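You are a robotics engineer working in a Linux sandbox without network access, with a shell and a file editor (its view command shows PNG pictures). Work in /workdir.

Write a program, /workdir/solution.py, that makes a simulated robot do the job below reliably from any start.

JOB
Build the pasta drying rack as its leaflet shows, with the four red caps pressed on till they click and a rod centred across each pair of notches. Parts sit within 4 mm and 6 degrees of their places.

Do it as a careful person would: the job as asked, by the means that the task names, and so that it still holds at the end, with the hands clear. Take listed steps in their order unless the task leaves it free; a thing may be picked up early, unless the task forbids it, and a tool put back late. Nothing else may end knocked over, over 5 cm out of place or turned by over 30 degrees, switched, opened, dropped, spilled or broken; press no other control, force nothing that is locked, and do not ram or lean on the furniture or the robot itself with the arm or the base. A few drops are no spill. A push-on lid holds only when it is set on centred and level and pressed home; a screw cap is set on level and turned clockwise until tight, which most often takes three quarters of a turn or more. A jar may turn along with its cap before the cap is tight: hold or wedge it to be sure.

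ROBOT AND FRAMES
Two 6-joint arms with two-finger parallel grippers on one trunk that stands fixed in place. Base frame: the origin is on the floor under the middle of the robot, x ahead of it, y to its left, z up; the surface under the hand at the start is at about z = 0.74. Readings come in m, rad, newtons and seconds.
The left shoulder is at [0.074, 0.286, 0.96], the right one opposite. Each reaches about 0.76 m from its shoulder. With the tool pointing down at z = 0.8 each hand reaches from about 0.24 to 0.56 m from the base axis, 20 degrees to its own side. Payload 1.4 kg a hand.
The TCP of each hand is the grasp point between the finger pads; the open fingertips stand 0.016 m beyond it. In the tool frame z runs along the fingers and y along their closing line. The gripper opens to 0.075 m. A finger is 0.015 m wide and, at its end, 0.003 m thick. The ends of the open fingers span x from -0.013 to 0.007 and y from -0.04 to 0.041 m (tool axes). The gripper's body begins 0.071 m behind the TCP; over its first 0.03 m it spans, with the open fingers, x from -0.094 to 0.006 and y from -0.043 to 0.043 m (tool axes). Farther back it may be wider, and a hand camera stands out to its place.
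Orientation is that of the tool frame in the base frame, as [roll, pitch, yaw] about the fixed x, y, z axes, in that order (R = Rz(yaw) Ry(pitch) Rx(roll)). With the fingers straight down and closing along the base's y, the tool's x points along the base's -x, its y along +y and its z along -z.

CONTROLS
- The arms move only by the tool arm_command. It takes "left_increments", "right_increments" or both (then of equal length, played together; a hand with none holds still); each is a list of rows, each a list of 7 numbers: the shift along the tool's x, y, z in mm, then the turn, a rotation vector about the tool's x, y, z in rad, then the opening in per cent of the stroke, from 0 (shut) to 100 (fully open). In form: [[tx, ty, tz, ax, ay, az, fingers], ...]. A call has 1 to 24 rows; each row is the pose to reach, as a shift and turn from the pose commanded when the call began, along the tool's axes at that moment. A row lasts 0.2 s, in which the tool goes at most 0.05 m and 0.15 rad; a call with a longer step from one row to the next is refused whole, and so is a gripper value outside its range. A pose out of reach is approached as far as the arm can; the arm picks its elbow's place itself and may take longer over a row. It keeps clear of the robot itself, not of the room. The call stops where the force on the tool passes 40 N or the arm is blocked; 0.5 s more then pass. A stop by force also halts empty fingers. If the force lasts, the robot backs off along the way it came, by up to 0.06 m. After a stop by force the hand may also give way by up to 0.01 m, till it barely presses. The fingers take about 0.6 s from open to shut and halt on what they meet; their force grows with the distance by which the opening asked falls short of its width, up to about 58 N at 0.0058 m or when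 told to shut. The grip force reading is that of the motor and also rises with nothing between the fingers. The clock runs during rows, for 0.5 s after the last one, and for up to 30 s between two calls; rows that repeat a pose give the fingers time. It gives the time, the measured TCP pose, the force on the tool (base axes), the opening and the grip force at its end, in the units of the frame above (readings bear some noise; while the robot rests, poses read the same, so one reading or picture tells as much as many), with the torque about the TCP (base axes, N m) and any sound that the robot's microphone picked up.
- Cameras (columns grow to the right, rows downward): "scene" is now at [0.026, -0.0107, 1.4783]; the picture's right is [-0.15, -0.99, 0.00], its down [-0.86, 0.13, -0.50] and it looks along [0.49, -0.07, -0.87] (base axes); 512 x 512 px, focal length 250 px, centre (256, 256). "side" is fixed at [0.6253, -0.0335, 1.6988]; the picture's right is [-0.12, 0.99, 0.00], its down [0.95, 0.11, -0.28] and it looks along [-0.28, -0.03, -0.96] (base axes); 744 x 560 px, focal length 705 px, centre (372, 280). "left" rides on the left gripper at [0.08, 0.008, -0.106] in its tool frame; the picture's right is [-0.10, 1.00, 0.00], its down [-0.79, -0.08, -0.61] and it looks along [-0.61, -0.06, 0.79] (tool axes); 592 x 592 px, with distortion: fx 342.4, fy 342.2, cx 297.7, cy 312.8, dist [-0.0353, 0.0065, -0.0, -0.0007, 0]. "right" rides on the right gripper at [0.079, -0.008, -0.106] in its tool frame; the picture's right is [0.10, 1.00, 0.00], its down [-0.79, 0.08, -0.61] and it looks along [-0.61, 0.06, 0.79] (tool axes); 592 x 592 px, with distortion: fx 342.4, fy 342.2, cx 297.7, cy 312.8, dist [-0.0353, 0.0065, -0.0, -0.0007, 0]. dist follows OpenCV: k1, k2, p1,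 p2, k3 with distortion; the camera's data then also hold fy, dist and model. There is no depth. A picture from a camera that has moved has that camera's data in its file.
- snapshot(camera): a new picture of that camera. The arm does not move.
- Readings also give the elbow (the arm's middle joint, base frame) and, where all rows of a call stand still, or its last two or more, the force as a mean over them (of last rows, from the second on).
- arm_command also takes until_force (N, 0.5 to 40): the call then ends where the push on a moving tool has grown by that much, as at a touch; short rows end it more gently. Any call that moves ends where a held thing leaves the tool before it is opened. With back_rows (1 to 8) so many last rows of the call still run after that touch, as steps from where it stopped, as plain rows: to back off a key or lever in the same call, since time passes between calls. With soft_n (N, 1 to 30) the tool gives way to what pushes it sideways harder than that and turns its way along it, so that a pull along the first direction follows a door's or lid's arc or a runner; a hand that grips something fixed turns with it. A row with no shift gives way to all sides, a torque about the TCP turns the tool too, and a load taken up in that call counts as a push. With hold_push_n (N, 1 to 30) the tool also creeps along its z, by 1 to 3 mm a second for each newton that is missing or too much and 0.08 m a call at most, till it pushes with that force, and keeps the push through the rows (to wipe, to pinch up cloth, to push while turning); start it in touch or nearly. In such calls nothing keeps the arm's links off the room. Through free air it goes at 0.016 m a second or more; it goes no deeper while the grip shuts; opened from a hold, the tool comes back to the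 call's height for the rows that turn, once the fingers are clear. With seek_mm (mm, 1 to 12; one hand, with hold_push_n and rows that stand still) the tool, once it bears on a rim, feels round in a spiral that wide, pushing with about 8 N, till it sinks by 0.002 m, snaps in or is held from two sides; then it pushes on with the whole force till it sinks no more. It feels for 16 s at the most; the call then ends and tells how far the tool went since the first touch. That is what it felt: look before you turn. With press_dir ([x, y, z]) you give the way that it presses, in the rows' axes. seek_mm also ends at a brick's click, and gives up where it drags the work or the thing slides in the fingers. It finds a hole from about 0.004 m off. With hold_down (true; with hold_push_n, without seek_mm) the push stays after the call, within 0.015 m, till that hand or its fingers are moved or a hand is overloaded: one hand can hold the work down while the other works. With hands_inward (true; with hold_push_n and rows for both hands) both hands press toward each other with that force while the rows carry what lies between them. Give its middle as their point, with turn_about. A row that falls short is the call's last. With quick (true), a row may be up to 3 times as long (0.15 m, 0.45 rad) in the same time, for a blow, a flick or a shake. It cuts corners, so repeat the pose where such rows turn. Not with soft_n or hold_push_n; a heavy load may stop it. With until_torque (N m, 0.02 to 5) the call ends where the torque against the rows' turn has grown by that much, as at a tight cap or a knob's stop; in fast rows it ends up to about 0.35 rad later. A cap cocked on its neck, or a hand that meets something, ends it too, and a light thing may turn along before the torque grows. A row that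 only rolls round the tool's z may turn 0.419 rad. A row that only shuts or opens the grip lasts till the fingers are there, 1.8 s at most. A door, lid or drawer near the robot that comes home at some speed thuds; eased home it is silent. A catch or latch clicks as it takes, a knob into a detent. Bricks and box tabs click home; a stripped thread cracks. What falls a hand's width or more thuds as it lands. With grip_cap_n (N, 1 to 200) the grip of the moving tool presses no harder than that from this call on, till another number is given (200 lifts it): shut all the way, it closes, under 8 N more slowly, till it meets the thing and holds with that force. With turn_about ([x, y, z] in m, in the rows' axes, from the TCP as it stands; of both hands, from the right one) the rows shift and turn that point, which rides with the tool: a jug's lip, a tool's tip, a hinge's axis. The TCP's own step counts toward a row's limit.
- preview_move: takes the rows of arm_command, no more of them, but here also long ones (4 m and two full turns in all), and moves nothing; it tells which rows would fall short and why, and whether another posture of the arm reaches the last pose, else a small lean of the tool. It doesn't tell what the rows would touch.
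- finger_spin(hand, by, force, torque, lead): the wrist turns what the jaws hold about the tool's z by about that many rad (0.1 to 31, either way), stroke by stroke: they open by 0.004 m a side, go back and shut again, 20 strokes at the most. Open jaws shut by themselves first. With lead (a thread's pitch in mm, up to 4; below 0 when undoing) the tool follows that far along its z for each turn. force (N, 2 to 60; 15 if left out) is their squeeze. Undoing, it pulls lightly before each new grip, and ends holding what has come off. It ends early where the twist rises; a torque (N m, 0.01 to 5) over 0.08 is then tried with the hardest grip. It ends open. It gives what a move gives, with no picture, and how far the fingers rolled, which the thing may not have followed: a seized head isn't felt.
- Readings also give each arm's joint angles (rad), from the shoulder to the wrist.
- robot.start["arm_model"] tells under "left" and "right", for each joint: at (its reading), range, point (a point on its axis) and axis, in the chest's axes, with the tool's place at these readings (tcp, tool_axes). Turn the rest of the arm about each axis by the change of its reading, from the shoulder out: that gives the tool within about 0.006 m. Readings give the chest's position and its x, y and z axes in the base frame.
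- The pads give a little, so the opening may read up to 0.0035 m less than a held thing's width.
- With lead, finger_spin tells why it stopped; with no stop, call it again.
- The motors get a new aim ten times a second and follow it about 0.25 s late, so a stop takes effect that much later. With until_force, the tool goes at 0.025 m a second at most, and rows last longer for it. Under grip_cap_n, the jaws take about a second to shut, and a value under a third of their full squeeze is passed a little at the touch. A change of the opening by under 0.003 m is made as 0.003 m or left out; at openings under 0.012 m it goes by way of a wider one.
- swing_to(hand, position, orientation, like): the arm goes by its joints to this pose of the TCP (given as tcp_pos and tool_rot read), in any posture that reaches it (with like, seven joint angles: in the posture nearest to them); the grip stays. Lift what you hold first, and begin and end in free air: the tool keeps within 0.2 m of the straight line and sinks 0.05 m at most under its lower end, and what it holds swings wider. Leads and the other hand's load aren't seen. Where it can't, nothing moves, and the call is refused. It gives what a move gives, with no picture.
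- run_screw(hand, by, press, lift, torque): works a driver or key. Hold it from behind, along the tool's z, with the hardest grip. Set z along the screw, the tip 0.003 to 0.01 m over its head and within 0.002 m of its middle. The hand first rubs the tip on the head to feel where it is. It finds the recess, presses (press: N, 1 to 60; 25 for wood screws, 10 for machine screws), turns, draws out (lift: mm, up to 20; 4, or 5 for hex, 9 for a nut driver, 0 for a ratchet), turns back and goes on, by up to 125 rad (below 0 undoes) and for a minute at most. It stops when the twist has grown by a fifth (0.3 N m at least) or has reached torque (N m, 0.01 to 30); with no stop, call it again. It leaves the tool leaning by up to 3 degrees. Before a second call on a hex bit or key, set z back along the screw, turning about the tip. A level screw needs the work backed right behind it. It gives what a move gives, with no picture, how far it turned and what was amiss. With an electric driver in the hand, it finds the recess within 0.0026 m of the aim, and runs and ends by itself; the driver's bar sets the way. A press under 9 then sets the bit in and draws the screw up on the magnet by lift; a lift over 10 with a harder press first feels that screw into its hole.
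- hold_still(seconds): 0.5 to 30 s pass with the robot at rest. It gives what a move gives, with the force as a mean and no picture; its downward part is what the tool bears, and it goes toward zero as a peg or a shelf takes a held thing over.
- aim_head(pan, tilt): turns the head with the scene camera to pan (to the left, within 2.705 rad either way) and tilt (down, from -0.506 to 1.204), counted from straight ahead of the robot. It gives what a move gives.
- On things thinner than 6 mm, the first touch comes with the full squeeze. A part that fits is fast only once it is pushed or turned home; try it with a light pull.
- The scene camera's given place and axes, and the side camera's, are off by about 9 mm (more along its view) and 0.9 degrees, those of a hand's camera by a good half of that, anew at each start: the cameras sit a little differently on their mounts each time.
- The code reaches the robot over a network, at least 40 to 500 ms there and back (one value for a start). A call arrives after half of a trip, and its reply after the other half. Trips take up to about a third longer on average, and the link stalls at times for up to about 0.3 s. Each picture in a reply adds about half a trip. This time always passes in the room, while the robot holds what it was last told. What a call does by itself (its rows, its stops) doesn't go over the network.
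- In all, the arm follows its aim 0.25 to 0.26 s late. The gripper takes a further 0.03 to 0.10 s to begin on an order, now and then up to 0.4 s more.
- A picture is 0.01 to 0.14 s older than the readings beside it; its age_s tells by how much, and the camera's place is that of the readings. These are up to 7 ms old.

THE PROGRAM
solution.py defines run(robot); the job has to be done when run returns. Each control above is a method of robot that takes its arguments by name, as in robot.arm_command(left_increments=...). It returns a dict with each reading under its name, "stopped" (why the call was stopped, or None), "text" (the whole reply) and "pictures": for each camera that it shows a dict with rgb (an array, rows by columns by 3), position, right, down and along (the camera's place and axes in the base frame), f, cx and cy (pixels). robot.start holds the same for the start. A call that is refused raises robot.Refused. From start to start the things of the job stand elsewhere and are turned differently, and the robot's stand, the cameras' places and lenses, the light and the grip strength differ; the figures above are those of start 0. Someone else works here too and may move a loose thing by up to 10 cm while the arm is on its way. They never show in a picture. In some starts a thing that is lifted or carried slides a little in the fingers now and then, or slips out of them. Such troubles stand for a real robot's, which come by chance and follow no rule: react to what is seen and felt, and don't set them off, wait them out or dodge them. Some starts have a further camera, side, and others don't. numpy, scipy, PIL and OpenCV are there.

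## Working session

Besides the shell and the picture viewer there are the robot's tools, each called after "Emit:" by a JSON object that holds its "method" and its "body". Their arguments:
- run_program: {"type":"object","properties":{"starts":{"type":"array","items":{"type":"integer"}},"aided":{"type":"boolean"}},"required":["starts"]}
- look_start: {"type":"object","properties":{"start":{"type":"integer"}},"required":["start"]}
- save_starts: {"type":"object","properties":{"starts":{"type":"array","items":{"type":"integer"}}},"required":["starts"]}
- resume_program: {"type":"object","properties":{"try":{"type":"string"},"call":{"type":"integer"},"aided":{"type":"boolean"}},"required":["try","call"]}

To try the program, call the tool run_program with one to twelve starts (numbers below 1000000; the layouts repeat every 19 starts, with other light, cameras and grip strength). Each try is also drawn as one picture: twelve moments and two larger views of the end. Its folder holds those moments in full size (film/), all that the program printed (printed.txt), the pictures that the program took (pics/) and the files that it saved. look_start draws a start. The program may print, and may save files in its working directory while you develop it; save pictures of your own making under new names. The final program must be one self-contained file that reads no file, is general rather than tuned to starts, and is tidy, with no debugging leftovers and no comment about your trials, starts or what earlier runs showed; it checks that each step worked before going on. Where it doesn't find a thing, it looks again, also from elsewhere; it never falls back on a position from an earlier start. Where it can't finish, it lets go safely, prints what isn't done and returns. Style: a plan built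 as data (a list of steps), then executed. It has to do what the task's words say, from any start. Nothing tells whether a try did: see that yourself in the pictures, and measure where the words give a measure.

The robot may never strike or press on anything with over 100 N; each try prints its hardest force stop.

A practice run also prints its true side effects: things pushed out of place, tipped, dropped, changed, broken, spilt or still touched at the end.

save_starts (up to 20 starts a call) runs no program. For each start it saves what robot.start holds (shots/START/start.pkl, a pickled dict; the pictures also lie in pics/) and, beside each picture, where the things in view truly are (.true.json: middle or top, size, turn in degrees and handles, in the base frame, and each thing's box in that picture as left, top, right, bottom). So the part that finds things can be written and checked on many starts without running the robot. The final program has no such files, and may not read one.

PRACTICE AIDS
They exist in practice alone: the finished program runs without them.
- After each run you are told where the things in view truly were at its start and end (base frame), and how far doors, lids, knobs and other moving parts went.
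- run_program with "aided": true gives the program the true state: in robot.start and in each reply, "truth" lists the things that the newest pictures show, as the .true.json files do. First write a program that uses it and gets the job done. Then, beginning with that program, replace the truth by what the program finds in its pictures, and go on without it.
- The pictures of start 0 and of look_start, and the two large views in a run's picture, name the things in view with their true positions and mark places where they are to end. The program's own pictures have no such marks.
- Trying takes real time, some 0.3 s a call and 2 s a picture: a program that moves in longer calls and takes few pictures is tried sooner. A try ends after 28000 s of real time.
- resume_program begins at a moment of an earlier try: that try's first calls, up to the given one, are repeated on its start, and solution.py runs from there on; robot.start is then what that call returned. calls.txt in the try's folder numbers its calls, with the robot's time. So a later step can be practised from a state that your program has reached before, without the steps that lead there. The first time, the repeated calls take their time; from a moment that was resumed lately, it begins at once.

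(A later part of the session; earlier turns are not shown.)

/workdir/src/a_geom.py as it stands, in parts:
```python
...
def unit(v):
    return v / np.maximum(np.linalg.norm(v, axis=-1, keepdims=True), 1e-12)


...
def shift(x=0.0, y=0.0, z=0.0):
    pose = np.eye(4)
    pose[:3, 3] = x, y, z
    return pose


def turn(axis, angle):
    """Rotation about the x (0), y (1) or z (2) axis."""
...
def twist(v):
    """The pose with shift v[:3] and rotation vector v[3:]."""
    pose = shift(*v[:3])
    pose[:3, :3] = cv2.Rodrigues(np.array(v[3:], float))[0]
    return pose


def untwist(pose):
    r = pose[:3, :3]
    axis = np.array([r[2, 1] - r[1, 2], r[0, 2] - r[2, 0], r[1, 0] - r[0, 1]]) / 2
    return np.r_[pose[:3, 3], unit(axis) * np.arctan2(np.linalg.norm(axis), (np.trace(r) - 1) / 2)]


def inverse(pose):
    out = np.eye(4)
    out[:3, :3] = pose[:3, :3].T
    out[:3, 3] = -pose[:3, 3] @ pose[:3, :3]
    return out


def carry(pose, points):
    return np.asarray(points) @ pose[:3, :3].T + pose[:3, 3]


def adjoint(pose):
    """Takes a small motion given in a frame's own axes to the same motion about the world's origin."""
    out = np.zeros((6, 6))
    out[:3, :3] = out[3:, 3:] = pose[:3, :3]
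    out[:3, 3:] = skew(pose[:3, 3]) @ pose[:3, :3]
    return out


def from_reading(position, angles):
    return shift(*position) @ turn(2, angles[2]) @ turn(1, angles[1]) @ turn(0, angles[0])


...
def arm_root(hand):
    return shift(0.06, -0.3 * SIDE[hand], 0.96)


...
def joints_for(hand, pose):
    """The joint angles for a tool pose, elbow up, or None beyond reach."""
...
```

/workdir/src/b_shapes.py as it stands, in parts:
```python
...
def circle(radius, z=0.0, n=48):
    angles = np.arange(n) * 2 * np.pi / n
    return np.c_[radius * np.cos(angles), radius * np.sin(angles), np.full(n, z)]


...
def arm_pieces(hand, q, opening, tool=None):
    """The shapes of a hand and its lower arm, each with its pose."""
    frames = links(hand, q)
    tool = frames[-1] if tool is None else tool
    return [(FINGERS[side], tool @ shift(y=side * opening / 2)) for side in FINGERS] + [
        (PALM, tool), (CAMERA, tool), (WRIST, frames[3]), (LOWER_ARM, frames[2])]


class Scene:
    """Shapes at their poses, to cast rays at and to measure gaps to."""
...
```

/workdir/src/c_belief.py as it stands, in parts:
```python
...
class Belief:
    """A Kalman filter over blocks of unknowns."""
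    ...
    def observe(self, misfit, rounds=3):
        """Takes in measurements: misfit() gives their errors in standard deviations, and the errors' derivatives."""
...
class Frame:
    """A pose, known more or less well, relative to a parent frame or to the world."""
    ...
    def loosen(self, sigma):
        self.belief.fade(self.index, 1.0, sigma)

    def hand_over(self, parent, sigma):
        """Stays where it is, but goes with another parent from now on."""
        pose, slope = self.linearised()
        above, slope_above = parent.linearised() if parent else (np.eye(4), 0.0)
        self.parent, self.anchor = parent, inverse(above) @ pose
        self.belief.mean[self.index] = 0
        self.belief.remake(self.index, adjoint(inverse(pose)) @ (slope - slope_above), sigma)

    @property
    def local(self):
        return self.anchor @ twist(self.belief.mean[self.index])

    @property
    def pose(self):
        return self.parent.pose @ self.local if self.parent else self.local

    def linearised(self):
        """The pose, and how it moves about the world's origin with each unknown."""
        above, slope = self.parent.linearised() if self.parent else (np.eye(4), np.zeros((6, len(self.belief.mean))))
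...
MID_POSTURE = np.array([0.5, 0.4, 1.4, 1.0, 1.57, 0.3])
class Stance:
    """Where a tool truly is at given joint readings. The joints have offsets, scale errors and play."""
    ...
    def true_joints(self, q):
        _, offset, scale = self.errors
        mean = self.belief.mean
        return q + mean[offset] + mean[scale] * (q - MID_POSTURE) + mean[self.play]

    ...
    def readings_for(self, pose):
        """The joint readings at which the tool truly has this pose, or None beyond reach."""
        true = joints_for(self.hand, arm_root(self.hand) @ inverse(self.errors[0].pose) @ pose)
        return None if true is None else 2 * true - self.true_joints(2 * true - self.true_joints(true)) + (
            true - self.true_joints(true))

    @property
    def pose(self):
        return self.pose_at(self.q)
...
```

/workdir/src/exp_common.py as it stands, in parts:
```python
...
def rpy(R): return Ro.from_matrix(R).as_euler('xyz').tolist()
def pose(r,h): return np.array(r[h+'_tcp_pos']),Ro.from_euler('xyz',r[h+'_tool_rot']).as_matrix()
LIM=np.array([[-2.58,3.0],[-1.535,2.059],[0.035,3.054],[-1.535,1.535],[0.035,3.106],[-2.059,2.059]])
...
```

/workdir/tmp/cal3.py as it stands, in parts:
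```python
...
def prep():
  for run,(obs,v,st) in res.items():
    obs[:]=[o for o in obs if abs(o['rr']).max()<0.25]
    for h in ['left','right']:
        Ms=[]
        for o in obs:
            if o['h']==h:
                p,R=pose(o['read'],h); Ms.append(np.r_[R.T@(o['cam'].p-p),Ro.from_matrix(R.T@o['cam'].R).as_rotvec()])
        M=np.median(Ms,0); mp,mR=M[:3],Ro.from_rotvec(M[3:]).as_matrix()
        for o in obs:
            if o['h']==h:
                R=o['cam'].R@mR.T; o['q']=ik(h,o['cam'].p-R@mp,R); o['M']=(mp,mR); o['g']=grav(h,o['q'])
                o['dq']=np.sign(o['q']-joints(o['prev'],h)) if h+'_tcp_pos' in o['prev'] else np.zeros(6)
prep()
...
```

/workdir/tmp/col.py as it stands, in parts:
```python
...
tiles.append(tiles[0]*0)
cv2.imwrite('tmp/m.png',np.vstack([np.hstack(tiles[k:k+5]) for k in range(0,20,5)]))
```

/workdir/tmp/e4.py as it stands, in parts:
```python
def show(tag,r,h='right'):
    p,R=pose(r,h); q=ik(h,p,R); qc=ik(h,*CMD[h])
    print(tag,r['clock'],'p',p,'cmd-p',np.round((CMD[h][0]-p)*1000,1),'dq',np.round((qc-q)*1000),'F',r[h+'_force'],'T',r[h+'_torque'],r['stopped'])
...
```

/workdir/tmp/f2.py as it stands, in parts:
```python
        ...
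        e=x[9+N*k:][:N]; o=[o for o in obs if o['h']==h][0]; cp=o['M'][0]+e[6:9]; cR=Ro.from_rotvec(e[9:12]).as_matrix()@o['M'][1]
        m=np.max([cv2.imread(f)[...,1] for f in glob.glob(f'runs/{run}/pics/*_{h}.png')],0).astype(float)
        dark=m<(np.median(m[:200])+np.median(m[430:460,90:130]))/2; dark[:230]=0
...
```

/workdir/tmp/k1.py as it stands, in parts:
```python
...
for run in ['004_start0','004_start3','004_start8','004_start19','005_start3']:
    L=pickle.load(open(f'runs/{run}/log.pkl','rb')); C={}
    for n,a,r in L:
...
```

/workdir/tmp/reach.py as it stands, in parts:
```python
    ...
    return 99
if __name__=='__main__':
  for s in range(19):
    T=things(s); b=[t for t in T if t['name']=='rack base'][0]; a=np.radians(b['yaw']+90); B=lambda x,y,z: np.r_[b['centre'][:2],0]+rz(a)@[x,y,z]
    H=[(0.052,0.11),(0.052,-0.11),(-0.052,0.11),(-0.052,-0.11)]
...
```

```bash
cd /workdir; python3 - <<'E'
s=open('src/c_belief.py').read()
a=s.index("        true = joints_for(self.hand"); b=s.index("    @property\n    def pose(self):\n        return self.pose_at")
s=s[:a]+'''        true = joints_for(self.hand, arm_root(self.hand) @ inverse(self.errors[0].pose) @ pose)
        if true is None:
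            return None
        return MID_POSTURE + (true - self.true_joints(MID_POSTURE)) / (1 + self.belief.mean[self.errors[2]])

'''+s[b:]
open('src/c_belief.py','w').write(s)
E
cat > src/d_view.py <<'E'

# ---------------------------------------------------------------- pictures

Outline = namedtuple('Outline', 'points normals channels')
Fit = namedtuple('Fit', 'step information matched share outline')


def ramp(value, low, high):
    return np.clip((value - low) / (high - low), 0, 1)


def sample(image, pixels, how=cv2.INTER_LINEAR):
    """The image at a two-dimensional array of pixel positions."""
    return cv2.remap(image, pixels.astype(np.float32), None, how, borderMode=cv2.BORDER_REPLICATE)


def chroma(rgb):
    logs = np.log(cv2.GaussianBlur(rgb.astype(np.float32), (0, 0), 0.9) + 2)
    return logs[..., 0] - logs[..., 1], logs[..., 1] - logs[..., 2], logs.mean(-1)


def colour_cast(rgb):
    """The chroma of the commonest near-grey in a picture of the table."""
    u, v, light = chroma(rgb)
    lit = light > np.percentile(light, 55)
    counts, us, vs = np.histogram2d(u[lit], v[lit], 50, [(-0.25, 0.25)] * 2)
    i, j = np.unravel_index(ndimage.gaussian_filter(counts, 1.5).argmax(), counts.shape)
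    return us[i:i + 2].mean(), vs[j:j + 2].mean()


def camera_pose(picture):
    u, _, v = np.linalg.svd(np.array([picture['right'], picture['down'], picture['along']]).T)
    pose = shift(*picture['position'])
    pose[:3, :3] = u @ v
    return pose


class View:
    """A hand camera's picture, with maps of the parts' colours, and the stance that it was taken from."""

    def __init__(self, picture, cast, stance, mount, opening):
        self.stance, self.mount, self.opening = stance, mount, opening
        self.rgb = picture['rgb'].astype(np.float32)
        self.size = np.array(self.rgb.shape[1::-1])
        self.focal = np.array([picture['f'], picture.get('fy', picture['f'])])
        self.centre = np.array([picture['cx'], picture['cy']]) - 0.5
        self.dist = picture.get('dist', np.zeros(5))
        u, v, light = chroma(self.rgb)
        u, v = u - cast[0], v - cast[1]
        tan, red = ramp(v - 1.45 * u, -0.16, -0.09), ramp(u - 1.5 * v, 0.15, 0.35)
        wood = ramp(u + v, 0.15, 0.4) * ramp(u, 0.06, 0.14) * (1 - red)
        self.plain = (1 - ramp(np.hypot(u, v), 0.1, 0.2)).astype(np.float32)
        self.maps = np.array([wood * tan, wood * (1 - tan), red, light / 0.7], np.float32)

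    @property
    def pose(self):
        return self.stance.pose @ self.mount.local

    def linearised(self):
        tool, slope = self.stance.linearised()
        pose = tool @ self.mount.local
        slope[:, self.mount.index] += adjoint(pose)
        return pose, slope

    def distort(self, flat):
        x, y = flat[..., 0], flat[..., 1]
        k1, k2, p1, p2, k3 = self.dist
        r = np.minimum(x * x + y * y, 3.0)
        gain = 1 + r * (k1 + r * (k2 + r * k3))
        return np.stack([x * gain + 2 * p1 * x * y + p2 * (r + 2 * x * x),
                         y * gain + p1 * (r + 2 * y * y) + 2 * p2 * x * y], -1)

    def pixels(self, points):
        """Where points, given in the camera's axes, fall in the picture."""
        return self.distort(points[..., :2] / np.maximum(points[..., 2:], 1e-3)) * self.focal + self.centre

    def rays(self, pixels):
        """The directions of pixels, in the camera's axes."""
        flat = seen = (pixels - self.centre) / self.focal
        for _ in range(5):
            flat = flat + seen - self.distort(flat)
        return unit(np.c_[flat, np.ones(len(flat))])

    def inside(self, pixels, border=4):
        return ((pixels >= border) & (pixels < self.size - border - 1)).all(-1)

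    def pixel_motions(self, relative, points):
        """The pixels of a thing's points, and how they move with a small motion of the thing in its own axes."""
        pixels = self.pixels(carry(relative, points))
        moved = [self.pixels(carry(relative @ twist(step), points)) for step in np.eye(6) * 1e-5]
        return pixels, (np.stack(moved, -1) - pixels[..., None]) / 1e-5

    def fingertips(self):
        """The pixels of the two open fingers' tips, in a picture whose background is light throughout."""
        light, tips = self.maps[BRIGHT], []
        tool = inverse(self.mount.local)
        for tip in FINGER_TIPS:
            x, y = self.pixels(carry(tool, tip)).astype(int)
            patch = np.exp(0.7 * light[y - 45:y + 70, x - 70:x + 70])
            dark = patch < (np.percentile(patch, 3) + np.percentile(patch, 50)) / 2
            labels = ndimage.label(dark)[0]
            rows, columns = np.nonzero(labels == np.bincount(labels[dark]).argmax())
            tips.append([x - 70 + columns[rows < rows.min() + 3].mean(), y - 45 + rows.min() - 1.0])
        return np.array(tips)

    def holes(self):
        """The middles of the dark ellipses in brown wood."""
        red = cv2.GaussianBlur(self.rgb[..., 0], (0, 0), 0.7)
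        around = cv2.morphologyEx(red, cv2.MORPH_CLOSE, cv2.getStructuringElement(cv2.MORPH_ELLIPSE, (31, 31)))
        labels, found, ring = ndimage.label(red < 0.55 * around)[0], [], circle(1, n=24)[:, :2]
        for number, window in enumerate(ndimage.find_objects(labels), 1):
            rows, columns = np.nonzero(ndimage.binary_fill_holes(labels[window] == number))
            if not 10 < len(rows) < 900:
                continue
            spots = np.c_[columns + window[1].start, rows + window[0].start]
            spread, axes = np.linalg.eigh(np.cov(spots.T) + np.eye(2) / 12)
            radii, middle = 2 * np.sqrt(spread), spots.mean(0)
            brown = sample(self.maps[BROWN], (middle + ring * (1.15 * radii + 2) @ axes.T)[None]).mean()
            if len(rows) > 0.85 * np.pi * radii.prod() and radii[1] < 3.5 * radii[0] and brown > 0.6:
                normals = unit(ring / radii @ axes.T)
                rim = middle + ring * radii @ axes.T
                rim += normals * self.edges(rim, normals)[0][:, None]
                found.append(cv2.fitEllipse(rim.astype(np.float32))[0])
        return np.array(found).reshape(-1, 2)

    def edges(self, pixels, normals):
        """Along each normal, the offset of the nearest clear change of colour, and its steepness."""
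        steps, across = np.arange(-4, 4.1, 0.5), normals[:, ::-1] * [1, -1]
        line = pixels[:, None] + normals[:, None] * steps[:, None]
        profile = sum(sample(self.rgb, line + k * across[:, None], cv2.INTER_CUBIC) for k in (-1, 0, 1)) / 3
        steep, steps = np.linalg.norm(profile[:, 2:] - profile[:, :-2], axis=2), steps[2:-2]
        before, here, after = steep[:, :-2], steep[:, 1:-1], steep[:, 2:]
        peaks = here * ((here >= before) & (here > after))
        best = np.arange(len(pixels)), (peaks * np.exp(-steps ** 2 / 8)).argmax(1)
        curve = np.maximum(2 * here[best] - before[best] - after[best], 1e-6)
        return steps[best[1]] + np.clip(0.25 * (after[best] - before[best]) / curve, -0.25, 0.25), peaks[best]

    def contrast(self, pixels, outline, reach):
        """How much more of the expected colour lies just inside an outline than just outside it."""
        def look(at):
            x, y = np.moveaxis(np.clip(np.rint(at).astype(int), 0, self.size - 1), -1, 0)
            return self.maps[outline.channels, y, x]
        return np.clip(look(pixels - reach * outline.normals) - look(pixels + reach * outline.normals), -1, 1)

    def outline(self, shape, relative, others):
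        """Points on the edges of a shape that should show clearly among other pieces, all in the camera's axes."""
        loops = [(circle(r, z) + [x, y, 0], BRIGHT) for x, y, z, r in shape.holes]
        loops += [(solid.corners, shape.colour) for solid in shape.solids]
        points, normals, channels = [np.zeros((0, 3))], [np.zeros((0, 2))], []
        for corners, channel in loops:
            corners = corners[carry(relative, corners)[:, 2] > 0.02]
            if len(corners) < 3:
                continue
            seen = carry(relative, corners)
            flat = seen[:, :2] / seen[:, 2:]
            ring = cv2.convexHull(flat.astype(np.float32), returnPoints=False).ravel()
            ring = np.r_[ring, ring[0]]
            lengths = np.linalg.norm(np.diff(flat[ring], axis=0), axis=1) * self.focal[0]
            marks = np.r_[0, np.cumsum(np.minimum(np.minimum(lengths / 2, 4 + lengths / 10), 60))]
            at = np.arange(0.5, marks[-1] - 0.01)
            here, ahead = (np.stack([np.interp(at + d, marks, c) for c in corners[ring].T], 1) for d in (0, 0.01))
            along = self.pixels(carry(relative, ahead)) - self.pixels(carry(relative, here))
            points.append(here)
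            normals.append(unit(along[:, ::-1] * [1, -1]) * (-1 if channel == BRIGHT else 1))
            channels += [channel] * len(at)
        points, normals, channels = np.vstack(points), np.vstack(normals), np.array(channels, int)
        pixels = self.pixels(carry(relative, points))
        keep = self.inside(pixels)
        if not keep.any():
            return Outline(points[keep], normals[keep], channels[keep])
        points, normals, channels, pixels = points[keep], normals[keep], channels[keep], pixels[keep]
        scene, distance = Scene([(shape, relative)] + others), np.linalg.norm(carry(relative, points), axis=1)
        within, _ = scene.hit(np.zeros(3), self.rays(pixels - 2 * normals))
        beyond, depth = scene.hit(np.zeros(3), self.rays(pixels + 3 * normals))
        free = (scene.colours[beyond] != shape.colour) & (depth > distance - 0.012)
        keep = (within == 0) & np.where(channels == BRIGHT, beyond == 0, free)
        return Outline(points[keep], normals[keep], channels[keep])

    def fit(self, shape, relative, spread, others):
        """Fits a shape to the picture. Its pose may differ from relative by spread @ step, for a step of about unit
        size. Gives None where too little of it is in sight."""
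        outline = self.outline(shape, relative, others)
        if len(outline.points) < 12:
            return None
        step = self.rough_step(relative, spread, outline)
        for _ in range(2):
            outline = self.outline(shape, relative @ twist(spread @ step), others)
            if len(outline.points) < 12:
                return None
            pixels, motions = self.pixel_motions(relative @ twist(spread @ step), outline.points)
            offsets, steepness = self.edges(pixels, outline.normals)
            clear = (steepness > 2.5) & (self.contrast(pixels + outline.normals * offsets[:, None], outline, 2) > 0.2)
            slope = np.einsum('ni,nij->nj', outline.normals, motions) @ spread
            swell = 0.3 * np.c_[outline.channels == BRIGHT, outline.channels != BRIGHT]
            offsets, slope = offsets + slope @ step, np.c_[slope, swell]
            unknown, noise = np.r_[step, 0, 0], 0.2 * np.sqrt(max(1, clear.sum() / 15))
            for width in (3.0, 2.0, 1.5, 1.2, 1.2):
                weight = clear * np.maximum(1 - ((offsets - slope @ unknown) / width) ** 2, 0) ** 2 / noise ** 2
                normal = slope.T * weight @ slope + np.eye(8)
                unknown = np.linalg.solve(normal, slope.T * weight @ offsets)
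            step = unknown[:6]
        matched = clear & (np.abs(offsets - slope @ unknown) < 0.8)
        return Fit(step, np.linalg.inv(np.linalg.inv(normal)[:6, :6]), matched.sum(), matched.mean(), outline)

    def rough_step(self, relative, spread, outline):
        """The step at which an outline best parts the shape's colour from its surroundings, by a narrowing search."""
        outline = Outline(*(field[::len(field) // 120 + 1] for field in outline))
        pixels, motions = self.pixel_motions(relative, outline.points)
        motions = motions @ spread
        doubt = np.percentile(np.linalg.norm(np.einsum('ni,nij->nj', outline.normals, motions), axis=1), 90)
        best, width, random = np.zeros((1, 6)), 1.6, np.random.default_rng(0)
        while width * doubt > 0.7:
            steps = np.vstack([best, best[random.integers(len(best), size=900)] + width * random.normal(size=(900, 6))])
            moved = pixels + np.einsum('nij,hj->hni', motions, steps, optimize=True)
            reach = np.clip(0.4 * width * doubt, 1.5, 5)
            score = self.contrast(moved, outline, reach).mean(1) - 0.004 * (steps ** 2).sum(1)
            best, width = steps[np.argsort(-score)[:12]], width * 0.55
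        return best[0]

E
cat > src/e_world.py <<'E'

# ---------------------------------------------------------------- the parts and where they are

class Trouble(Exception):
    """A step did not work out."""


class Part(Frame):
    """A part of the rack. Its seat is the place in the rack that it has been put in, if any."""

    def __init__(self, belief, kind, local, sigma):
        super().__init__(belief, None, local, sigma)
        self.kind, self.shape, self.seat = kind, kind.shape, None


# How a kind of part lies about: its pose at x = y = yaw = 0, how far that may be off, and its footprint from above
# (the heights to look at, half its length along x and y, and the width of the free border round it).
Kind = namedtuple('Kind', 'name count shape rest sigma heights half border')
BASES = Kind('base', 1, BASE, shift(z=TABLE_Z + BASE_HEIGHT), [0.006, 0.006, 2e-4, 0.001, 0.001, 0.04],
             [TABLE_Z + BASE_HEIGHT], (0.07, 0.128), 0.02)
POSTS = Kind('post', 4, POST, shift(z=TABLE_Z + 0.006 + TENON), [0.004, 0.004, 0.001, 0.015, 0.015, 1e-4],
             TABLE_Z + np.linspace(0.05, 0.16, 5), (0.007, 0.007), 0.014)
RODS = Kind('rod', 6, ROD, shift(z=TABLE_Z + 0.018) @ turn(1, np.pi / 2), [5e-4, 0.003, 0.006, 0.025, 0.002, 1e-4],
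            [TABLE_Z + 0.018], (0.095, 0.005), 0.012)
RAILS = Kind('rail', 2, RAIL, shift(z=TABLE_Z), [0.004, 0.006, 2e-4, 0.001, 0.002, 0.025],
             [TABLE_Z + 0.008], (0.009, 0.122), 0.024)
CAPS = Kind('cap', 4, CAP, shift(z=TABLE_Z), [0.004, 0.004, 2e-4, 0.002, 0.002, 1e-4],
            [TABLE_Z + 0.009], (0.008, 0.008), 0.016)

CELL = 0.002
GRID = np.stack(np.meshgrid(np.arange(0.1, 0.8, CELL), np.arange(-0.56, 0.56, CELL), indexing='ij'), -1)


def footprint(kind, yaw):
    """A filter that answers with 1 to a part of this kind with nothing of its colour round it."""
    reach = int((np.hypot(*kind.half) + kind.border) / CELL) + 1
    spots = np.stack(np.meshgrid(*[np.arange(-reach, reach + 1) * CELL] * 2, indexing='ij'), -1)
    outside = (np.abs(spots @ turn(2, yaw)[:2, :2]) - kind.half).max(-1)
    inner, border = outside < 0, (outside > kind.border / 3) & (outside < kind.border)
    return (inner / inner.sum() - border / border.sum()).astype(np.float32)


class World:
    """The parts found so far, the other things to keep clear of, and the ways to keep track of them."""

    def __init__(self):
        self.belief, self.parts, self.arms = Belief(), [], {}
        self.fixtures = [(TABLE, np.eye(4))] + [(PEDESTAL, arm_root(hand)) for hand in SIDE]

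    def all(self, kind):
        return [part for part in self.parts if part.kind is kind]

    @property
    def base(self):
        return self.all(BASES)[0]

    def pieces(self, without=()):
        return [(part.shape, part.pose) for part in self.parts if part not in without] + self.fixtures

    def surroundings(self, view, without=()):
        """All that may hide something in a view, in the camera's axes."""
        pieces = self.pieces(without)
        for arm in self.arms.values():
            stance, opening = (view.stance, view.opening) if arm.hand == view.stance.hand else (arm.stance, arm.opening)
            own = arm_pieces(arm.hand, stance.true_joints(stance.q), opening, stance.pose)
            pieces += [piece for piece in own if piece[0] is not CAMERA or stance is not view.stance]
        to_camera = inverse(view.pose)
        return [(shape, to_camera @ pose) for shape, pose in pieces]

    def try_fit(self, view, part, slack=0.0):
        """Fits a part in a view, as if it might have shifted by slack. Also gives how the unknowns follow the fit."""
        (camera, camera_slope), (pose, slope) = view.linearised(), part.linearised()
        slope = adjoint(inverse(pose)) @ (slope - camera_slope)
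        cross = self.belief.cov @ slope.T
        spread = np.linalg.cholesky(slope @ cross + np.diag(np.square(slack) + np.repeat([1e-4, 1e-3], 3) ** 2))
        fit = view.fit(part.shape, inverse(camera) @ pose, spread, self.surroundings(view, [part]))
        return fit, np.linalg.solve(spread, cross.T).T

    def track(self, view, part, slack=None):
        """Updates the estimate from how a part shows in a view. With slack, the part may have shifted by that much.
        Tells whether it is there, or None where the view can't tell."""
        fit, gain = self.try_fit(view, part)
        if slack is not None:
            wide, _ = self.try_fit(view, part, slack)
            if wide and wide.share > 0.5 and (not fit or wide.matched > fit.matched + 4
                                              and wide.share > fit.share + 0.03):
                part.loosen(slack)
                fit, gain = self.try_fit(view, part)
        if not fit:
            return None
        if fit.share < 0.5 or fit.step @ fit.step > 40:
            return False
        self.belief.mean += gain @ fit.step
        self.belief.cov -= gain @ (np.eye(6) - np.linalg.inv(fit.information)) @ gain.T
        return True

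    # ------------------------------------------------------------ finding the parts

    def take_fingertips(self, view):
        """Corrects a camera's place on its hand by where the fingertips show."""
        seen = view.fingertips()

        def misfit():
            relative = inverse(view.mount.local)
            pixels, motions = view.pixel_motions(relative, FINGER_TIPS)
            slope = np.zeros((4, len(self.belief.mean)))
            slope[:, view.mount.index] = -motions.reshape(4, 6) @ adjoint(view.mount.local)
            return (pixels - seen).ravel() / 0.6, slope / 0.6
        self.belief.observe(misfit)

    @staticmethod
    def base_holes(view):
        """The pixels of the base's four holes in the order of CORNERS, and the base's pose, or None."""
        pixels, camera = view.holes(), view.pose
        rays = view.rays(pixels) @ camera[:3, :3].T
        spots = (camera[:3, 3] + rays * ((BASES.rest[2, 3] - camera[2, 3]) / rays[:, 2:]))[:, :2] @ [1, 1j]
        model, options = np.array(CORNERS) @ [1, 1j], []
        for first, second in itertools.permutations(range(len(spots)), 2):
            scale = (spots[first] - spots[second]) / (model[0] - model[1])
            order = np.abs(spots[first] + scale * (model - model[0])[:, None] - spots).argmin(1)
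            four = spots[order]
            scale = np.vdot(model, four) / np.vdot(model, model)
            error = np.abs(four.mean() + scale * model - four).max()
            if error < 0.018 and 0.7 < abs(scale) < 1.4 and scale.real > 0:
                mix = np.random.default_rng(0).dirichlet(np.ones(4), 100)
                if sample(view.maps[BROWN], (mix @ pixels[order])[None]).mean() > 0.65:
                    pose = shift(four.mean().real, four.mean().imag) @ turn(2, np.angle(scale)) @ BASES.rest
                    options.append((error, pixels[order], pose))
        return min(options, key=lambda option: option[0])[1:] if options else None

    def calibrate(self, sightings):
        """Finds the base and the arms' errors together, from views with the pixels of the base's holes."""
        points = np.c_[CORNERS, np.zeros(4)]

        def misfit():
            errors, slopes, (pose, slope) = [], [], self.base.linearised()
            for view, seen in sightings:
                camera, camera_slope = view.linearised()
                pixels, motions = view.pixel_motions(inverse(camera) @ pose, points)
                errors.append((pixels - seen).ravel())
                slopes.append(motions.reshape(8, 6) @ adjoint(inverse(pose)) @ (slope - camera_slope))
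            return np.concatenate(errors) / 0.25, np.vstack(slopes) / 0.25
        self.belief.observe(misfit, 6)
        return np.abs(misfit()[0]).max() < 6

    def from_above(self, views, image_of, heights, without=()):
        """For each cell of the table, the mean of an image over the views in which no known thing hides that cell."""
        total, weight = np.zeros((2,) + GRID.shape[:2], np.float32)
        for view in views:
            coarse = np.stack(np.meshgrid(*[np.arange(2, n, 5) for n in view.size]), -1)
            scene = Scene([piece for piece in self.surroundings(view, without) if piece[0].colour != OTHER
                           or any(piece[0] is shape for shape in (PALM, WRIST, LOWER_ARM, *FINGERS.values()))])
            free = scene.hit(np.zeros(3), view.rays(coarse.reshape(-1, 2)))[0] < 0
            free = cv2.erode(free.reshape(coarse.shape[:2]).astype(np.float32), np.ones((2, 2)))
            for z in heights:
                seen = carry(inverse(view.pose), np.dstack([GRID, np.full(GRID.shape[:2], z)]))
                pixels = view.pixels(seen)
                share = sample(free, (pixels - 2) / 5) * view.inside(pixels) / (seen ** 2).sum(-1)
                total += share * sample(image_of(view), pixels)
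                weight += share
        return total / (weight + 0.5 * len(heights))

    def candidates(self, views, kind, without=()):
        """Poses at which the views show something like a part of this kind, with scores, the best first."""
        seen = self.from_above(views, lambda view: view.maps[kind.shape.colour], kind.heights, without)
        yaws = np.radians(np.arange(-88, 91, 2)) if kind.half[0] != kind.half[1] else [0.0]
        best, best_yaw = np.full((2,) + seen.shape, -1.0)
        for yaw in yaws:
            score = cv2.filter2D(seen, -1, footprint(kind, yaw), borderType=cv2.BORDER_CONSTANT)
            best, best_yaw = np.maximum(best, score), np.where(score > best, yaw, best_yaw)
        found = []
        while best.max() > 0.3 and len(found) < kind.count + 4:
            cell = np.unravel_index(best.argmax(), best.shape)
            found.append((best[cell], shift(*GRID[cell]) @ turn(2, best_yaw[cell]) @ kind.rest))
            offsets = np.abs((GRID - GRID[cell]) @ turn(2, best_yaw[cell])[:2, :2])
            best[(offsets < np.multiply(kind.half, 1.5) + 0.01).all(-1)] = -1
        return found

E
cat > tmp/s1.py <<'E'
import pickle,json,glob,time,sys
for f in 'a_geom b_shapes c_belief d_view e_world'.split(): exec(compile(open(f'/workdir/src/{f}.py').read(),f,'exec'))
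np.set_printoptions(precision=4,suppress=True,linewidth=200)
def load(f):
    d=json.load(open(f[:-4]+'.json')); d['rgb']=cv2.imread(f)[:,:,::-1].copy(); return d
def overlay(W,view,parts=None,scale=2):
    im=cv2.resize((255*(view.rgb[...,::-1]/255)**0.6).astype('uint8'),None,fx=scale,fy=scale,interpolation=cv2.INTER_CUBIC)
    for p in parts or W.parts:
        rel=inverse(view.pose)@p.pose; o=view.outline(p.shape,rel,W.surroundings(view,[p]))
        if not len(o.points): continue
        px=view.pixels(carry(rel,o.points)); off,st=view.edges(px,o.normals); c=view.contrast(px+o.normals*off[:,None],o,2)
        for a,e,s,k in zip(px,off,st,c):
            col=(0,255,0) if abs(e)<0.8 and s>2.5 and k>0.2 else (255,255,0) if abs(e)<0.8 and s>2.5 else (255,0,255)
            cv2.circle(im,tuple(((a+0.5)*scale*16-8).astype(int)),int(14*scale**0.3),col,-1,cv2.LINE_AA,4)
    return im
class A: pass
def survey(run,every=4):
    L=pickle.load(open(f'runs/{run}/log.pkl','rb')); st=L[0][2]; W=World(); views=[]; t=time.time()
    for h in SIDE:
        a=A(); a.hand=h; a.opening=0.075; tool=from_reading(st[h+'_tcp_pos'],st[h+'_tool_rot']); nominal=inverse(tool)@camera_pose(st['pics'][h])
        a.mount=Frame(W.belief,None,nominal,[0.004,0.004,0.008,0.008,0.008,0.008]); first=Stance(W.belief,h,np.array([-0.6,0.1,1.6,1.3,1.57,0])); a.stance=first; W.arms[h]=a
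        pics=[load(f) for f in sorted(glob.glob(f'runs/{run}/pics/*_{h}.png'))[1::every]]; cast=colour_cast(pics[0]['rgb'])
        vs=[View(p,cast,Stance(W.belief,h,joints_for(h,camera_pose(p)@inverse(nominal)),first.errors),a.mount,0.075) for p in pics]; views+=vs
        W.take_fingertips(View(dict(pics[0],rgb=np.max([p['rgb'] for p in pics],0)),cast,first,a.mount,0.075)); print(h,cast,'mount',W.belief.mean[a.mount.index])
    S=[(v,W.base_holes(v)) for v in views]; print(''.join('x' if s else '.' for v,s in S)); S=[(v,s) for v,s in S if s]
    W.parts.append(Part(W.belief,BASES,S[0][1][1],[0.05,0.05,2e-4,0.001,0.001,0.2])); print('cal',W.calibrate([(v,s[0]) for v,s in S]),time.time()-t)
    T=st['truth']; T=T['things'] if isinstance(T,dict) else T
    tb=[x for x in T if x['name']=='rack base'][0]; G=shift(*tb['centre'][:2])@turn(2,np.radians(tb['yaw']+90))@BASES.rest; print('base err',untwist(inverse(G)@W.base.pose))
    for kind in (POSTS,RODS,RAILS,CAPS):
        c=W.candidates(views,kind); print(kind.name,[(round(float(s),2),*p[:2,3].round(3).tolist()) for s,p in c],round(time.time()-t,1))
        for s,p in c[:kind.count]: W.parts.append(Part(W.belief,kind,p,kind.sigma))
    for v in views: print(v.stance.hand[0],''.join({None:'.',True:'o',False:'X'}[W.track(v,p)] for p in W.parts),end='  ')
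    print(round(time.time()-t,1)); M=G@inverse(W.base.pose); E=[]
    for p in W.parts[1:]:
        c=carry(M@p.pose,[0,0,{'post':0.0825,'rod':0,'rail':0.011,'cap':0.0105}[p.kind.name]]); d=[c-x['centre'] for x in T]; d=min(d,key=np.linalg.norm); E.append(p.kind.name+str((d*1000).round(1).tolist()))
    print(*E)
    return W,views
if __name__=='__main__':
  for run in sys.argv[1:]:
    W,views=survey(run)
  cv2.imwrite('tmp/m.png',np.vstack([np.hstack([overlay(W,views[k])[:640,100:1000] for k in ks]) for ks in((1,9),(11,12))]))
E
python3 tmp/s1.py 004_start0 004_start8 004_start19 004_start3
```

```text
left (np.float64(0.08500000000000002), np.float64(0.11499999999999999)) mount [-0.0024 -0.0017  0.0045  0.0008 -0.0012 -0.0022]
right (np.float64(0.07500000000000001), np.float64(0.10500000000000001)) mount [-0.0005 -0.0021 -0.009   0.0015 -0.0001 -0.002 ]
xx.x.xxx...x.x
cal True 1.3996171951293945
base err [ 0.0038 -0.0017  0.      0.      0.0001  0.0106]
post [(0.6, 0.378, -0.332), (0.58, 0.43, -0.322), (0.58, 0.53, -0.3), (0.55, 0.48, -0.312), (0.36, 0.418, -0.452), (0.36, 0.586, -0.55), (0.35, 0.428, -0.482), (0.34, 0.41, -0.43)] 3.2
rod [(0.94, 0.41, 0.098), (0.9, 0.412, 0.124), (0.83, 0.414, 0.152), (0.77, 0.422, 0.232), (0.75, 0.416, 0.178), (0.7, 0.42, 0.206)] 5.2
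rail [(0.86, 0.26, -0.04), (0.81, 0.358, -0.088)] 7.2
cap [(0.93, 0.286, -0.232), (0.92, 0.238, -0.24), (0.88, 0.256, -0.308), (0.8, 0.38, 0.29), (0.78, 0.594, -0.202), (0.69, 0.616, -0.21), (0.62, 0.674, 0.528), (0.55, 0.356, 0.464)] 8.9
l o.ooooooooooo...o  l o..oooooooo.o....  l ooooo......Xoooo.  l oooooooo.o.ooooo.  l o..o.ooo.oo.o....  l o..X.oooooo.o....  l o....oooooo.o....  r o.ooXoooooooo...o  r ooooooooooooo...o  r oooooooXooXooooo.  r oooooooooooooooo.  r o..o.ooo.oo.o....  r o.oooooo.o.Xoo...  r o....oooooo.o....  10.9
post[-1.6, 0.9, 1.4] post[-1.5, 0.0, 1.3] post[-1.3, -0.6, 1.4] post[-1.3, 0.2, 1.5] rod[1.6, 0.7, -0.7] rod[1.0, 0.8, -0.1] rod[1.9, 0.9, -0.3] rod[2.4, 0.3, -0.3] rod[2.4, 0.9, -0.1] rod[2.2, 1.0, -0.6] rail[-0.1, 0.8, -0.0] rail[-0.4, 0.3, 0.1] cap[-0.8, 0.8, 0.7] cap[-1.0, 1.2, 0.8] cap[-1.1, 0.9, 1.1] cap[-36.9, 60.9, -8.8]
left (np.float64(0.08500000000000002), np.float64(0.11499999999999999)) mount [ 0.003  -0.0015  0.0142  0.0009  0.0009  0.0077]
right (np.float64(0.05499999999999999), np.float64(0.09500000000000003)) mount [ 0.0026 -0.0041 -0.0022  0.0023  0.0016  0.0007]
x.....xxxxxx..
cal True 1.4008772373199463
base err [ 0.0036  0.0005  0.     -0.      0.0001  0.0102]
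post [(0.63, 0.438, -0.316), (0.58, 0.492, -0.316), (0.57, 0.594, -0.312), (0.55, 0.542, -0.314), (0.3, 0.632, -0.348)] 3.2
rod [(0.97, 0.52, 0.046), (0.96, 0.512, 0.072), (0.94, 0.506, 0.098), (0.91, 0.504, 0.126), (0.89, 0.498, 0.152), (0.88, 0.49, 0.178)] 5.4
rail [(0.83, 0.338, -0.08), (0.82, 0.412, -0.132)] 7.4
cap [(0.82, 0.382, -0.3), (0.78, 0.598, -0.38), (0.77, 0.668, -0.352), (0.77, 0.432, 0.248), (0.74, 0.334, -0.32), (0.74, 0.34, -0.344), (0.6, 0.69, -0.364), (0.57, 0.57, 0.524)] 9.1
l ooooooooooooo..oo  l ooooooooooo.oo.o.  l ooXX.ooooooooo.o.  l ooooooooooo.oo.o.  l oXX.ooo.....o....  l oXXXooooooooooo..  l o..XXoooooooo..oo  r oXXXXooooooXo.oo.  r o.Xoooooooo.o..o.  r oXooooooooo.oo.o.  r oXXXooooo..ooo...  r o....oooooooo....  r o....ooooooXo....  r oXXXooooooooooo..  11.3
post[4.9, -7.7, 0.5] post[2.8, -3.9, 2.5] post[4.9, -4.6, 1.1] post[0.2, -0.2, 0.5] rod[0.7, 0.2, -0.3] rod[1.4, 0.8, -0.2] rod[1.3, 0.5, -0.3] rod[1.0, 1.1, -0.3] rod[0.8, 0.9, -0.5] rod[1.4, 1.1, -0.2] rail[0.3, 0.7, 0.2] rail[0.3, 0.3, 0.1] cap[-0.4, -0.2, 1.4] cap[0.4, -0.0, 0.8] cap[80.1, 21.7, 0.7] cap[-57.9, 71.2, -8.2]
left (np.float64(0.065), np.float64(0.10500000000000001)) mount [-0.002  -0.0047  0.008   0.0027 -0.0017  0.0063]
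right (np.float64(-0.015), np.float64(0.07500000000000001)) mount [-0.0009  0.0008  0.0027 -0.0003 -0.0002 -0.0027]
xx.x.xxxx..x.x
cal False 1.151198387145996
base err [-0.0003 -0.0032  0.      0.0001  0.      0.    ]
post [(0.62, 0.368, -0.326), (0.6, 0.42, -0.318), (0.57, 0.522, -0.3), (0.56, 0.468, -0.308), (0.42, 0.412, -0.46), (0.38, 0.402, -0.428), (0.37, 0.58, -0.554), (0.36, 0.542, -0.554)] 2.9
rod [(0.95, 0.41, 0.096), (0.92, 0.412, 0.124), (0.86, 0.412, 0.152), (0.8, 0.418, 0.178), (0.8, 0.424, 0.232), (0.75, 0.418, 0.206)] 4.9
rail [(0.89, 0.258, -0.038), (0.85, 0.354, -0.088)] 7.1
cap [(0.93, 0.28, -0.23), (0.88, 0.234, -0.24), (0.83, 0.382, 0.292), (0.82, 0.25, -0.308), (0.78, 0.588, -0.204), (0.68, 0.61, -0.212), (0.61, 0.678, 0.528), (0.55, 0.358, 0.466)] 8.8
l o.ooooooooooo..o.  l o..oooooooo.o....  l ooooo.......ooo.o  l ooooooooo..oooo.o  l o..X.oooo.o.o....  l o..X.oooooo.o....  l o....oooooo.o....  r o..XXoooooooo..o.  r ooooooooooooo..o.  r ooooooooooooooo.o  r oooooooooooooo..o  r o..o.oooo.o......  r o.oooooo....oo...  r X....XXXXXX.X....  10.7
post[-1.6, 0.7, 1.3] post[-1.3, -0.2, 1.4] post[-1.0, -0.9, 1.3] post[-1.1, -0.1, 1.2] rod[1.8, 0.9, -0.7] rod[1.1, 0.7, -0.3] rod[1.6, 0.8, -0.1] rod[2.4, 0.9, -0.4] rod[2.4, 0.4, -0.4] rod[2.5, 1.2, -0.9] rail[-0.0, 0.9, 0.2] rail[-0.3, 0.4, 0.1] cap[-0.8, 0.9, 0.9] cap[-1.1, 1.2, 1.0] cap[-36.7, 60.9, -8.8] cap[-1.2, 0.9, 1.1]
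left (np.float64(0.11499999999999999), np.float64(0.125)) mount [ 0.0002 -0.0034  0.0113  0.0016  0.0002  0.0003]
right (np.float64(0.08500000000000002), np.float64(0.10500000000000001)) mount [-0.0007 -0.0006 -0.0019  0.0007  0.0002 -0.0056]
xxxxxxxxxxxx..
cal False 1.1539182662963867
base err [ 0.0141 -0.0157  0.      0.      0.0001 -0.0304]
post [(0.58, 0.406, -0.23), (0.48, 0.456, -0.232), (0.48, 0.558, -0.24), (0.46, 0.506, -0.234), (0.36, 0.524, -0.256), (0.35, 0.58, -0.26)] 3.0
rod [(0.95, 0.504, 0.13), (0.93, 0.504, 0.158), (0.9, 0.504, 0.186), (0.87, 0.506, 0.212), (0.82, 0.506, 0.24), (0.81, 0.508, 0.268), (0.39, 0.716, -0.284)] 5.1
rail [(0.9, 0.35, -0.042), (0.81, 0.282, -0.078)] 7.1
cap [(0.82, 0.606, -0.064), (0.81, 0.33, -0.238), (0.81, 0.402, 0.33), (0.8, 0.604, -0.152), (0.78, 0.406, -0.318), (0.7, 0.628, -0.066), (0.69, 0.708, 0.434), (0.67, 0.446, 0.502)] 8.9
l ooooooooooooooo.o  l oXoooooooo.oooo.o  l oooooooooo.oooo.o  l oooooo.....oooo.o  l o.XXXoo......X..X  l o.oooooooo.o.o..o  l o.oooooooooo.o..o  r oooooooo...o.o..o  r oooooooooooooo.oo  r o.ooooooooooXo.oo  r oooooooooooooo..o  r oXoooooooooo.o..o  r o....ooooo...o..o  r o..oooooooo..o..o  11.2
post[-1.5, 0.1, 1.4] post[-0.4, -0.2, 1.3] post[0.1, -0.7, 1.0] post[-0.6, 0.0, 1.6] rod[0.7, 0.9, -0.7] rod[0.3, 0.9, -0.3] rod[1.2, 1.0, -0.4] rod[1.2, 1.2, -0.6] rod[1.3, 1.6, -0.9] rod[0.5, 1.3, -0.6] rail[-0.6, 1.0, 0.1] rail[-0.2, 1.6, 0.1] cap[-0.8, 88.4, 1.1] cap[-1.1, 1.1, 1.1] cap[-104.5, 59.7, -8.1] cap[-0.1, -0.2, 1.1]
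```

View /workdir/tmp/m.png

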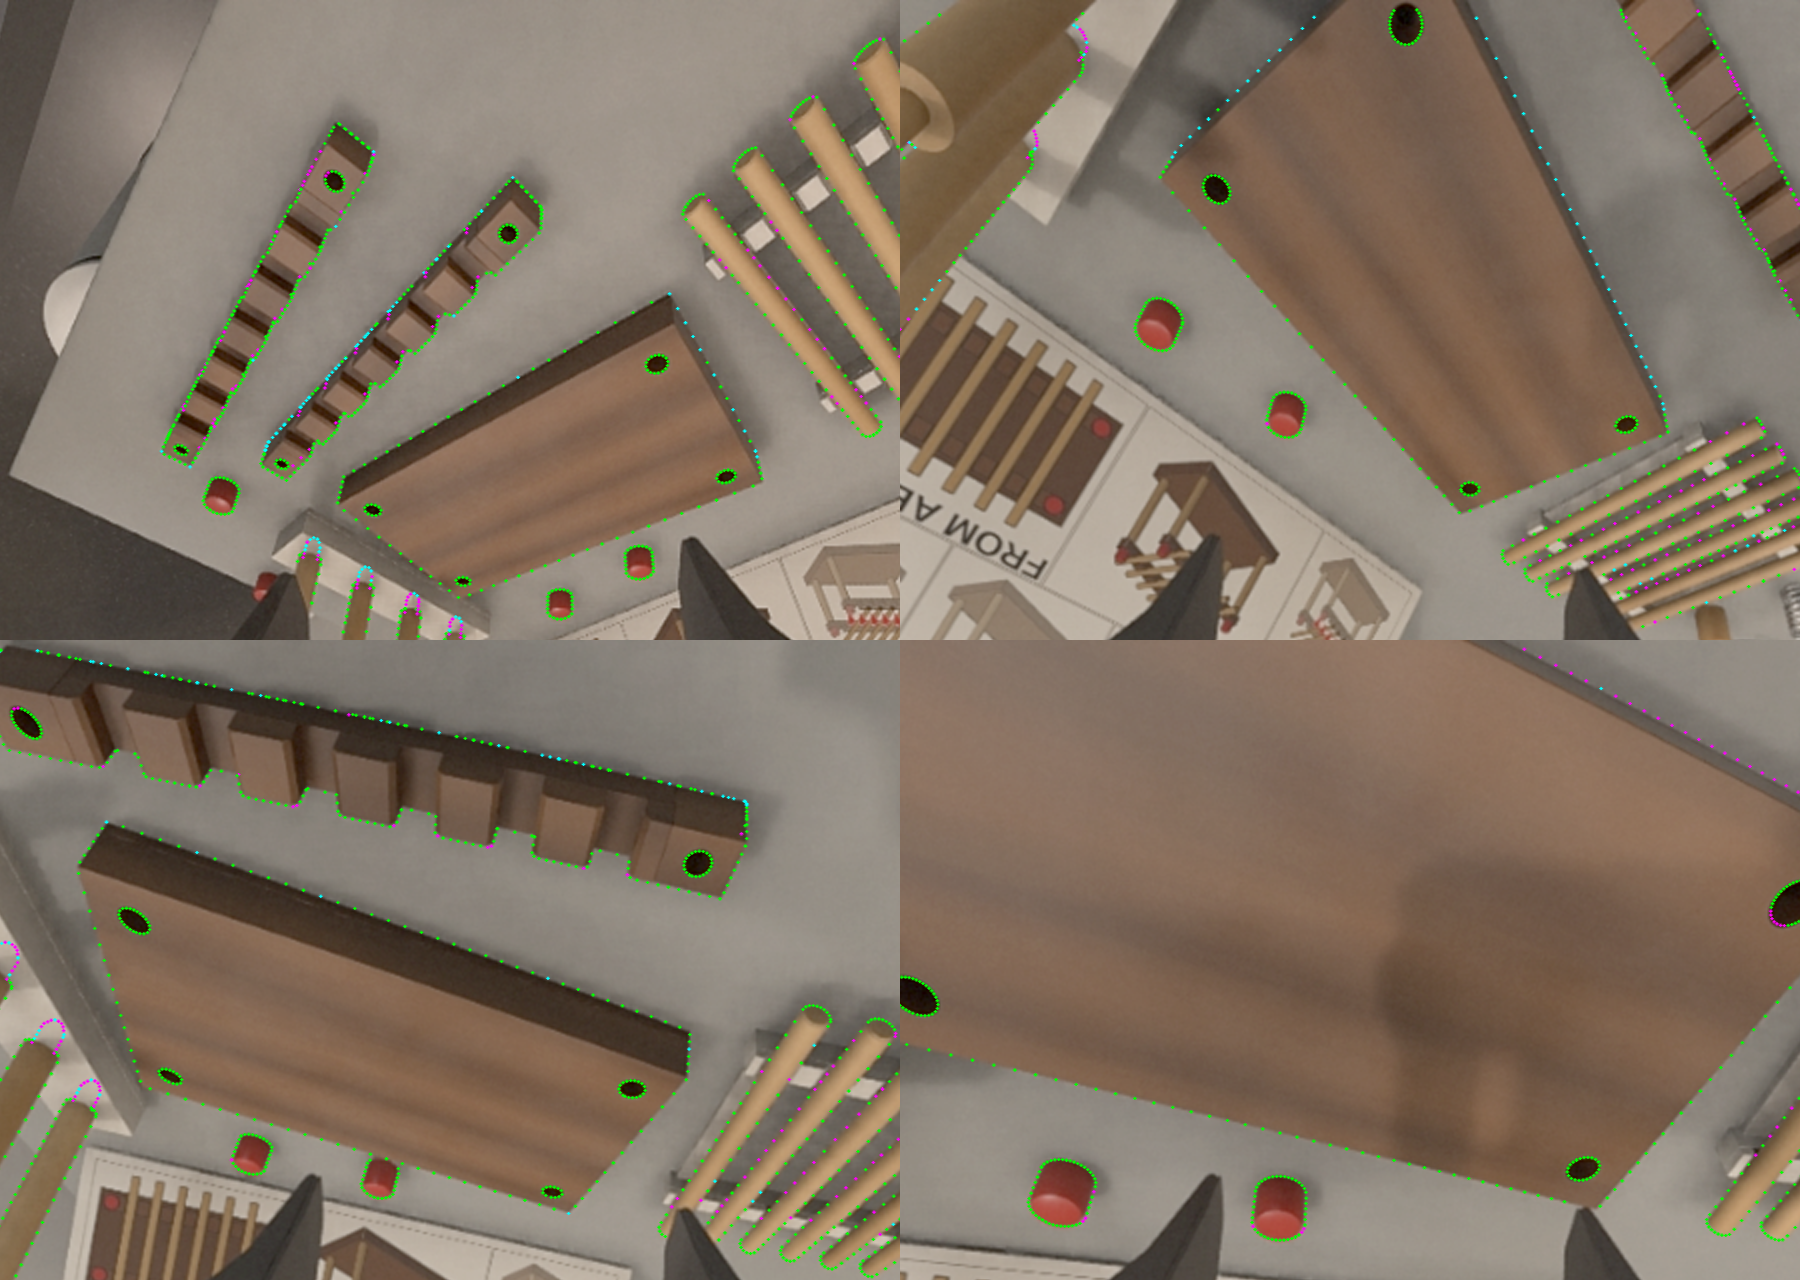

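```bash
cd /workdir; cat > tmp/t.py <<'E'
exec(open('/workdir/tmp/s1.py').read().split("if __name__")[0])
def cal(self,S):
    old(self,S); pts=np.c_[CORNERS,np.zeros(4)]
    print([round(float(abs(v.pixels(carry(inverse(v.pose)@self.base.pose,pts))-s).max()),2) for v,s in S])
    for h,a in self.arms.items(): e=a.stance.errors; print(h,*[(self.belief.mean[i]*1000).round(1) for i in (e[0].index,e[1],e[2])])
    raise StopIteration
old=World.calibrate; World.calibrate=cal
for run in '004_start0 004_start8 004_start19 004_start3'.split():
    try: survey(run,2)
    except StopIteration: pass
E
python3 tmp/t.py
```

```text
left (np.float64(0.08500000000000002), np.float64(0.11499999999999999)) mount [-0.0023 -0.0019  0.0043  0.0011 -0.0016  0.0019]
right (np.float64(0.07500000000000001), np.float64(0.10500000000000001)) mount [-0.0006 -0.0021 -0.0089  0.0015 -0.0001 -0.0019]
xxxx.xxx.xx.xxx.x.x.xx..xx
[0.06, 0.07, 0.08, 0.22, 0.11, 0.09, 0.14, 0.65, 0.18, 0.1, 0.14, 0.1, 0.18, 0.1, 0.13, 0.18, 0.21, 1.36]
left [ -0.6  -0.3  -3.    1.6 -10.2  -0. ] [16.6  2.6 -9.7 -4.3 23.5 28.3] [ -0.2   5.7   1.4 -11.5  -1.8  -2.3]
right [  0.4   0.4   0.4  -2.1 -10.1  -0. ] [-9.9  2.4  8.4  5.1  1.8 -6.8] [ -6.    0.5  -4.7  -1.1 -10.4  -2. ]
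left (np.float64(0.08500000000000002), np.float64(0.11499999999999999)) mount [ 0.003  -0.0015  0.0139  0.0009  0.0009  0.0078]
right (np.float64(0.05499999999999999), np.float64(0.09500000000000003)) mount [ 0.0026 -0.0041 -0.0023  0.0023  0.0016  0.0007]
x..x...x...xxxxxxxxxxx....
[0.6, 2.55, 0.61, 0.3, 0.13, 0.09, 0.03, 0.03, 0.1, 0.06, 0.07, 0.08, 0.09, 0.06]
left [-0.3  0.6 -4.6 33.5  5.4 -0. ] [  7.7  15.4 -76.3  35.8   2.3  -0.6] [-42.4 -26.6  -7.3 -25.6   7.1 -21.2]
right [  0.3  -0.8   0.1   2.9 -18.1  -0. ] [-10.6  11.3  -0.1 -23.3  22.6 -35. ] [ -2.9   0.8  -2.2  -5.4 -15.7   0.8]
left (np.float64(0.065), np.float64(0.10500000000000001)) mount [-0.002  -0.0047  0.0082  0.0027 -0.0017  0.0062]
right (np.float64(-0.015), np.float64(0.07500000000000001)) mount [-0.001   0.0008  0.0026 -0.0003 -0.0003 -0.0027]
xxxx.xxx.xx.xxxxx.x.xx..xx
[0.18, 0.08, 0.11, 0.41, 0.08, 0.16, 0.14, 4.15, 0.29, 0.11, 0.21, 0.16, 0.2, 0.34, 0.17, 0.24, 0.42, 0.39, 3.59]
left [ -0.5   0.1  -4.4   4.4 -16.6  -0. ] [15.6 -8.7 -0.7  0.2 21.5 37.7] [  2.6   8.   -4.9 -23.6  -0.2  -1.7]
right [ 0.3 -0.   1.4 -3.7 -4.2 -0. ] [ -6.3  -4.6  11.5   0.1  -3.3 -14.6] [ -6.1  -8.3 -13.1   0.9 -21.9  -0.6]
left (np.float64(0.11499999999999999), np.float64(0.125)) mount [ 0.0003 -0.0034  0.0115  0.0016  0.0003  0.0001]
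right (np.float64(0.08500000000000002), np.float64(0.10500000000000001)) mount [-0.0007 -0.0006 -0.0019  0.0007  0.0002 -0.0056]
xxxxxxxxx.xxxx.xxxxxxxx.x.
[0.21, 0.2, 0.08, 0.11, 0.24, 0.12, 0.14, 0.08, 3.42, 0.22, 0.18, 0.12, 0.14, 0.13, 0.12, 0.09, 0.21, 0.08, 0.09, 0.25, 0.35, 1.67]
left [-0.9  1.1 -4.4  9.6 -9.7 -0. ] [ 16.5  14.4 -38.8 -44.1 -32.9  46.5] [-14.6 -10.4  -6.1  -9.9  -5.5 -10.3]
right [  0.7  -0.9   0.4   7.9 -16.9  -0.1] [-22.9  21.    0.8   6.1  39.8 -19.5] [-3.3  0.7 -1.  -2.8 -9.7 -3.6]
```

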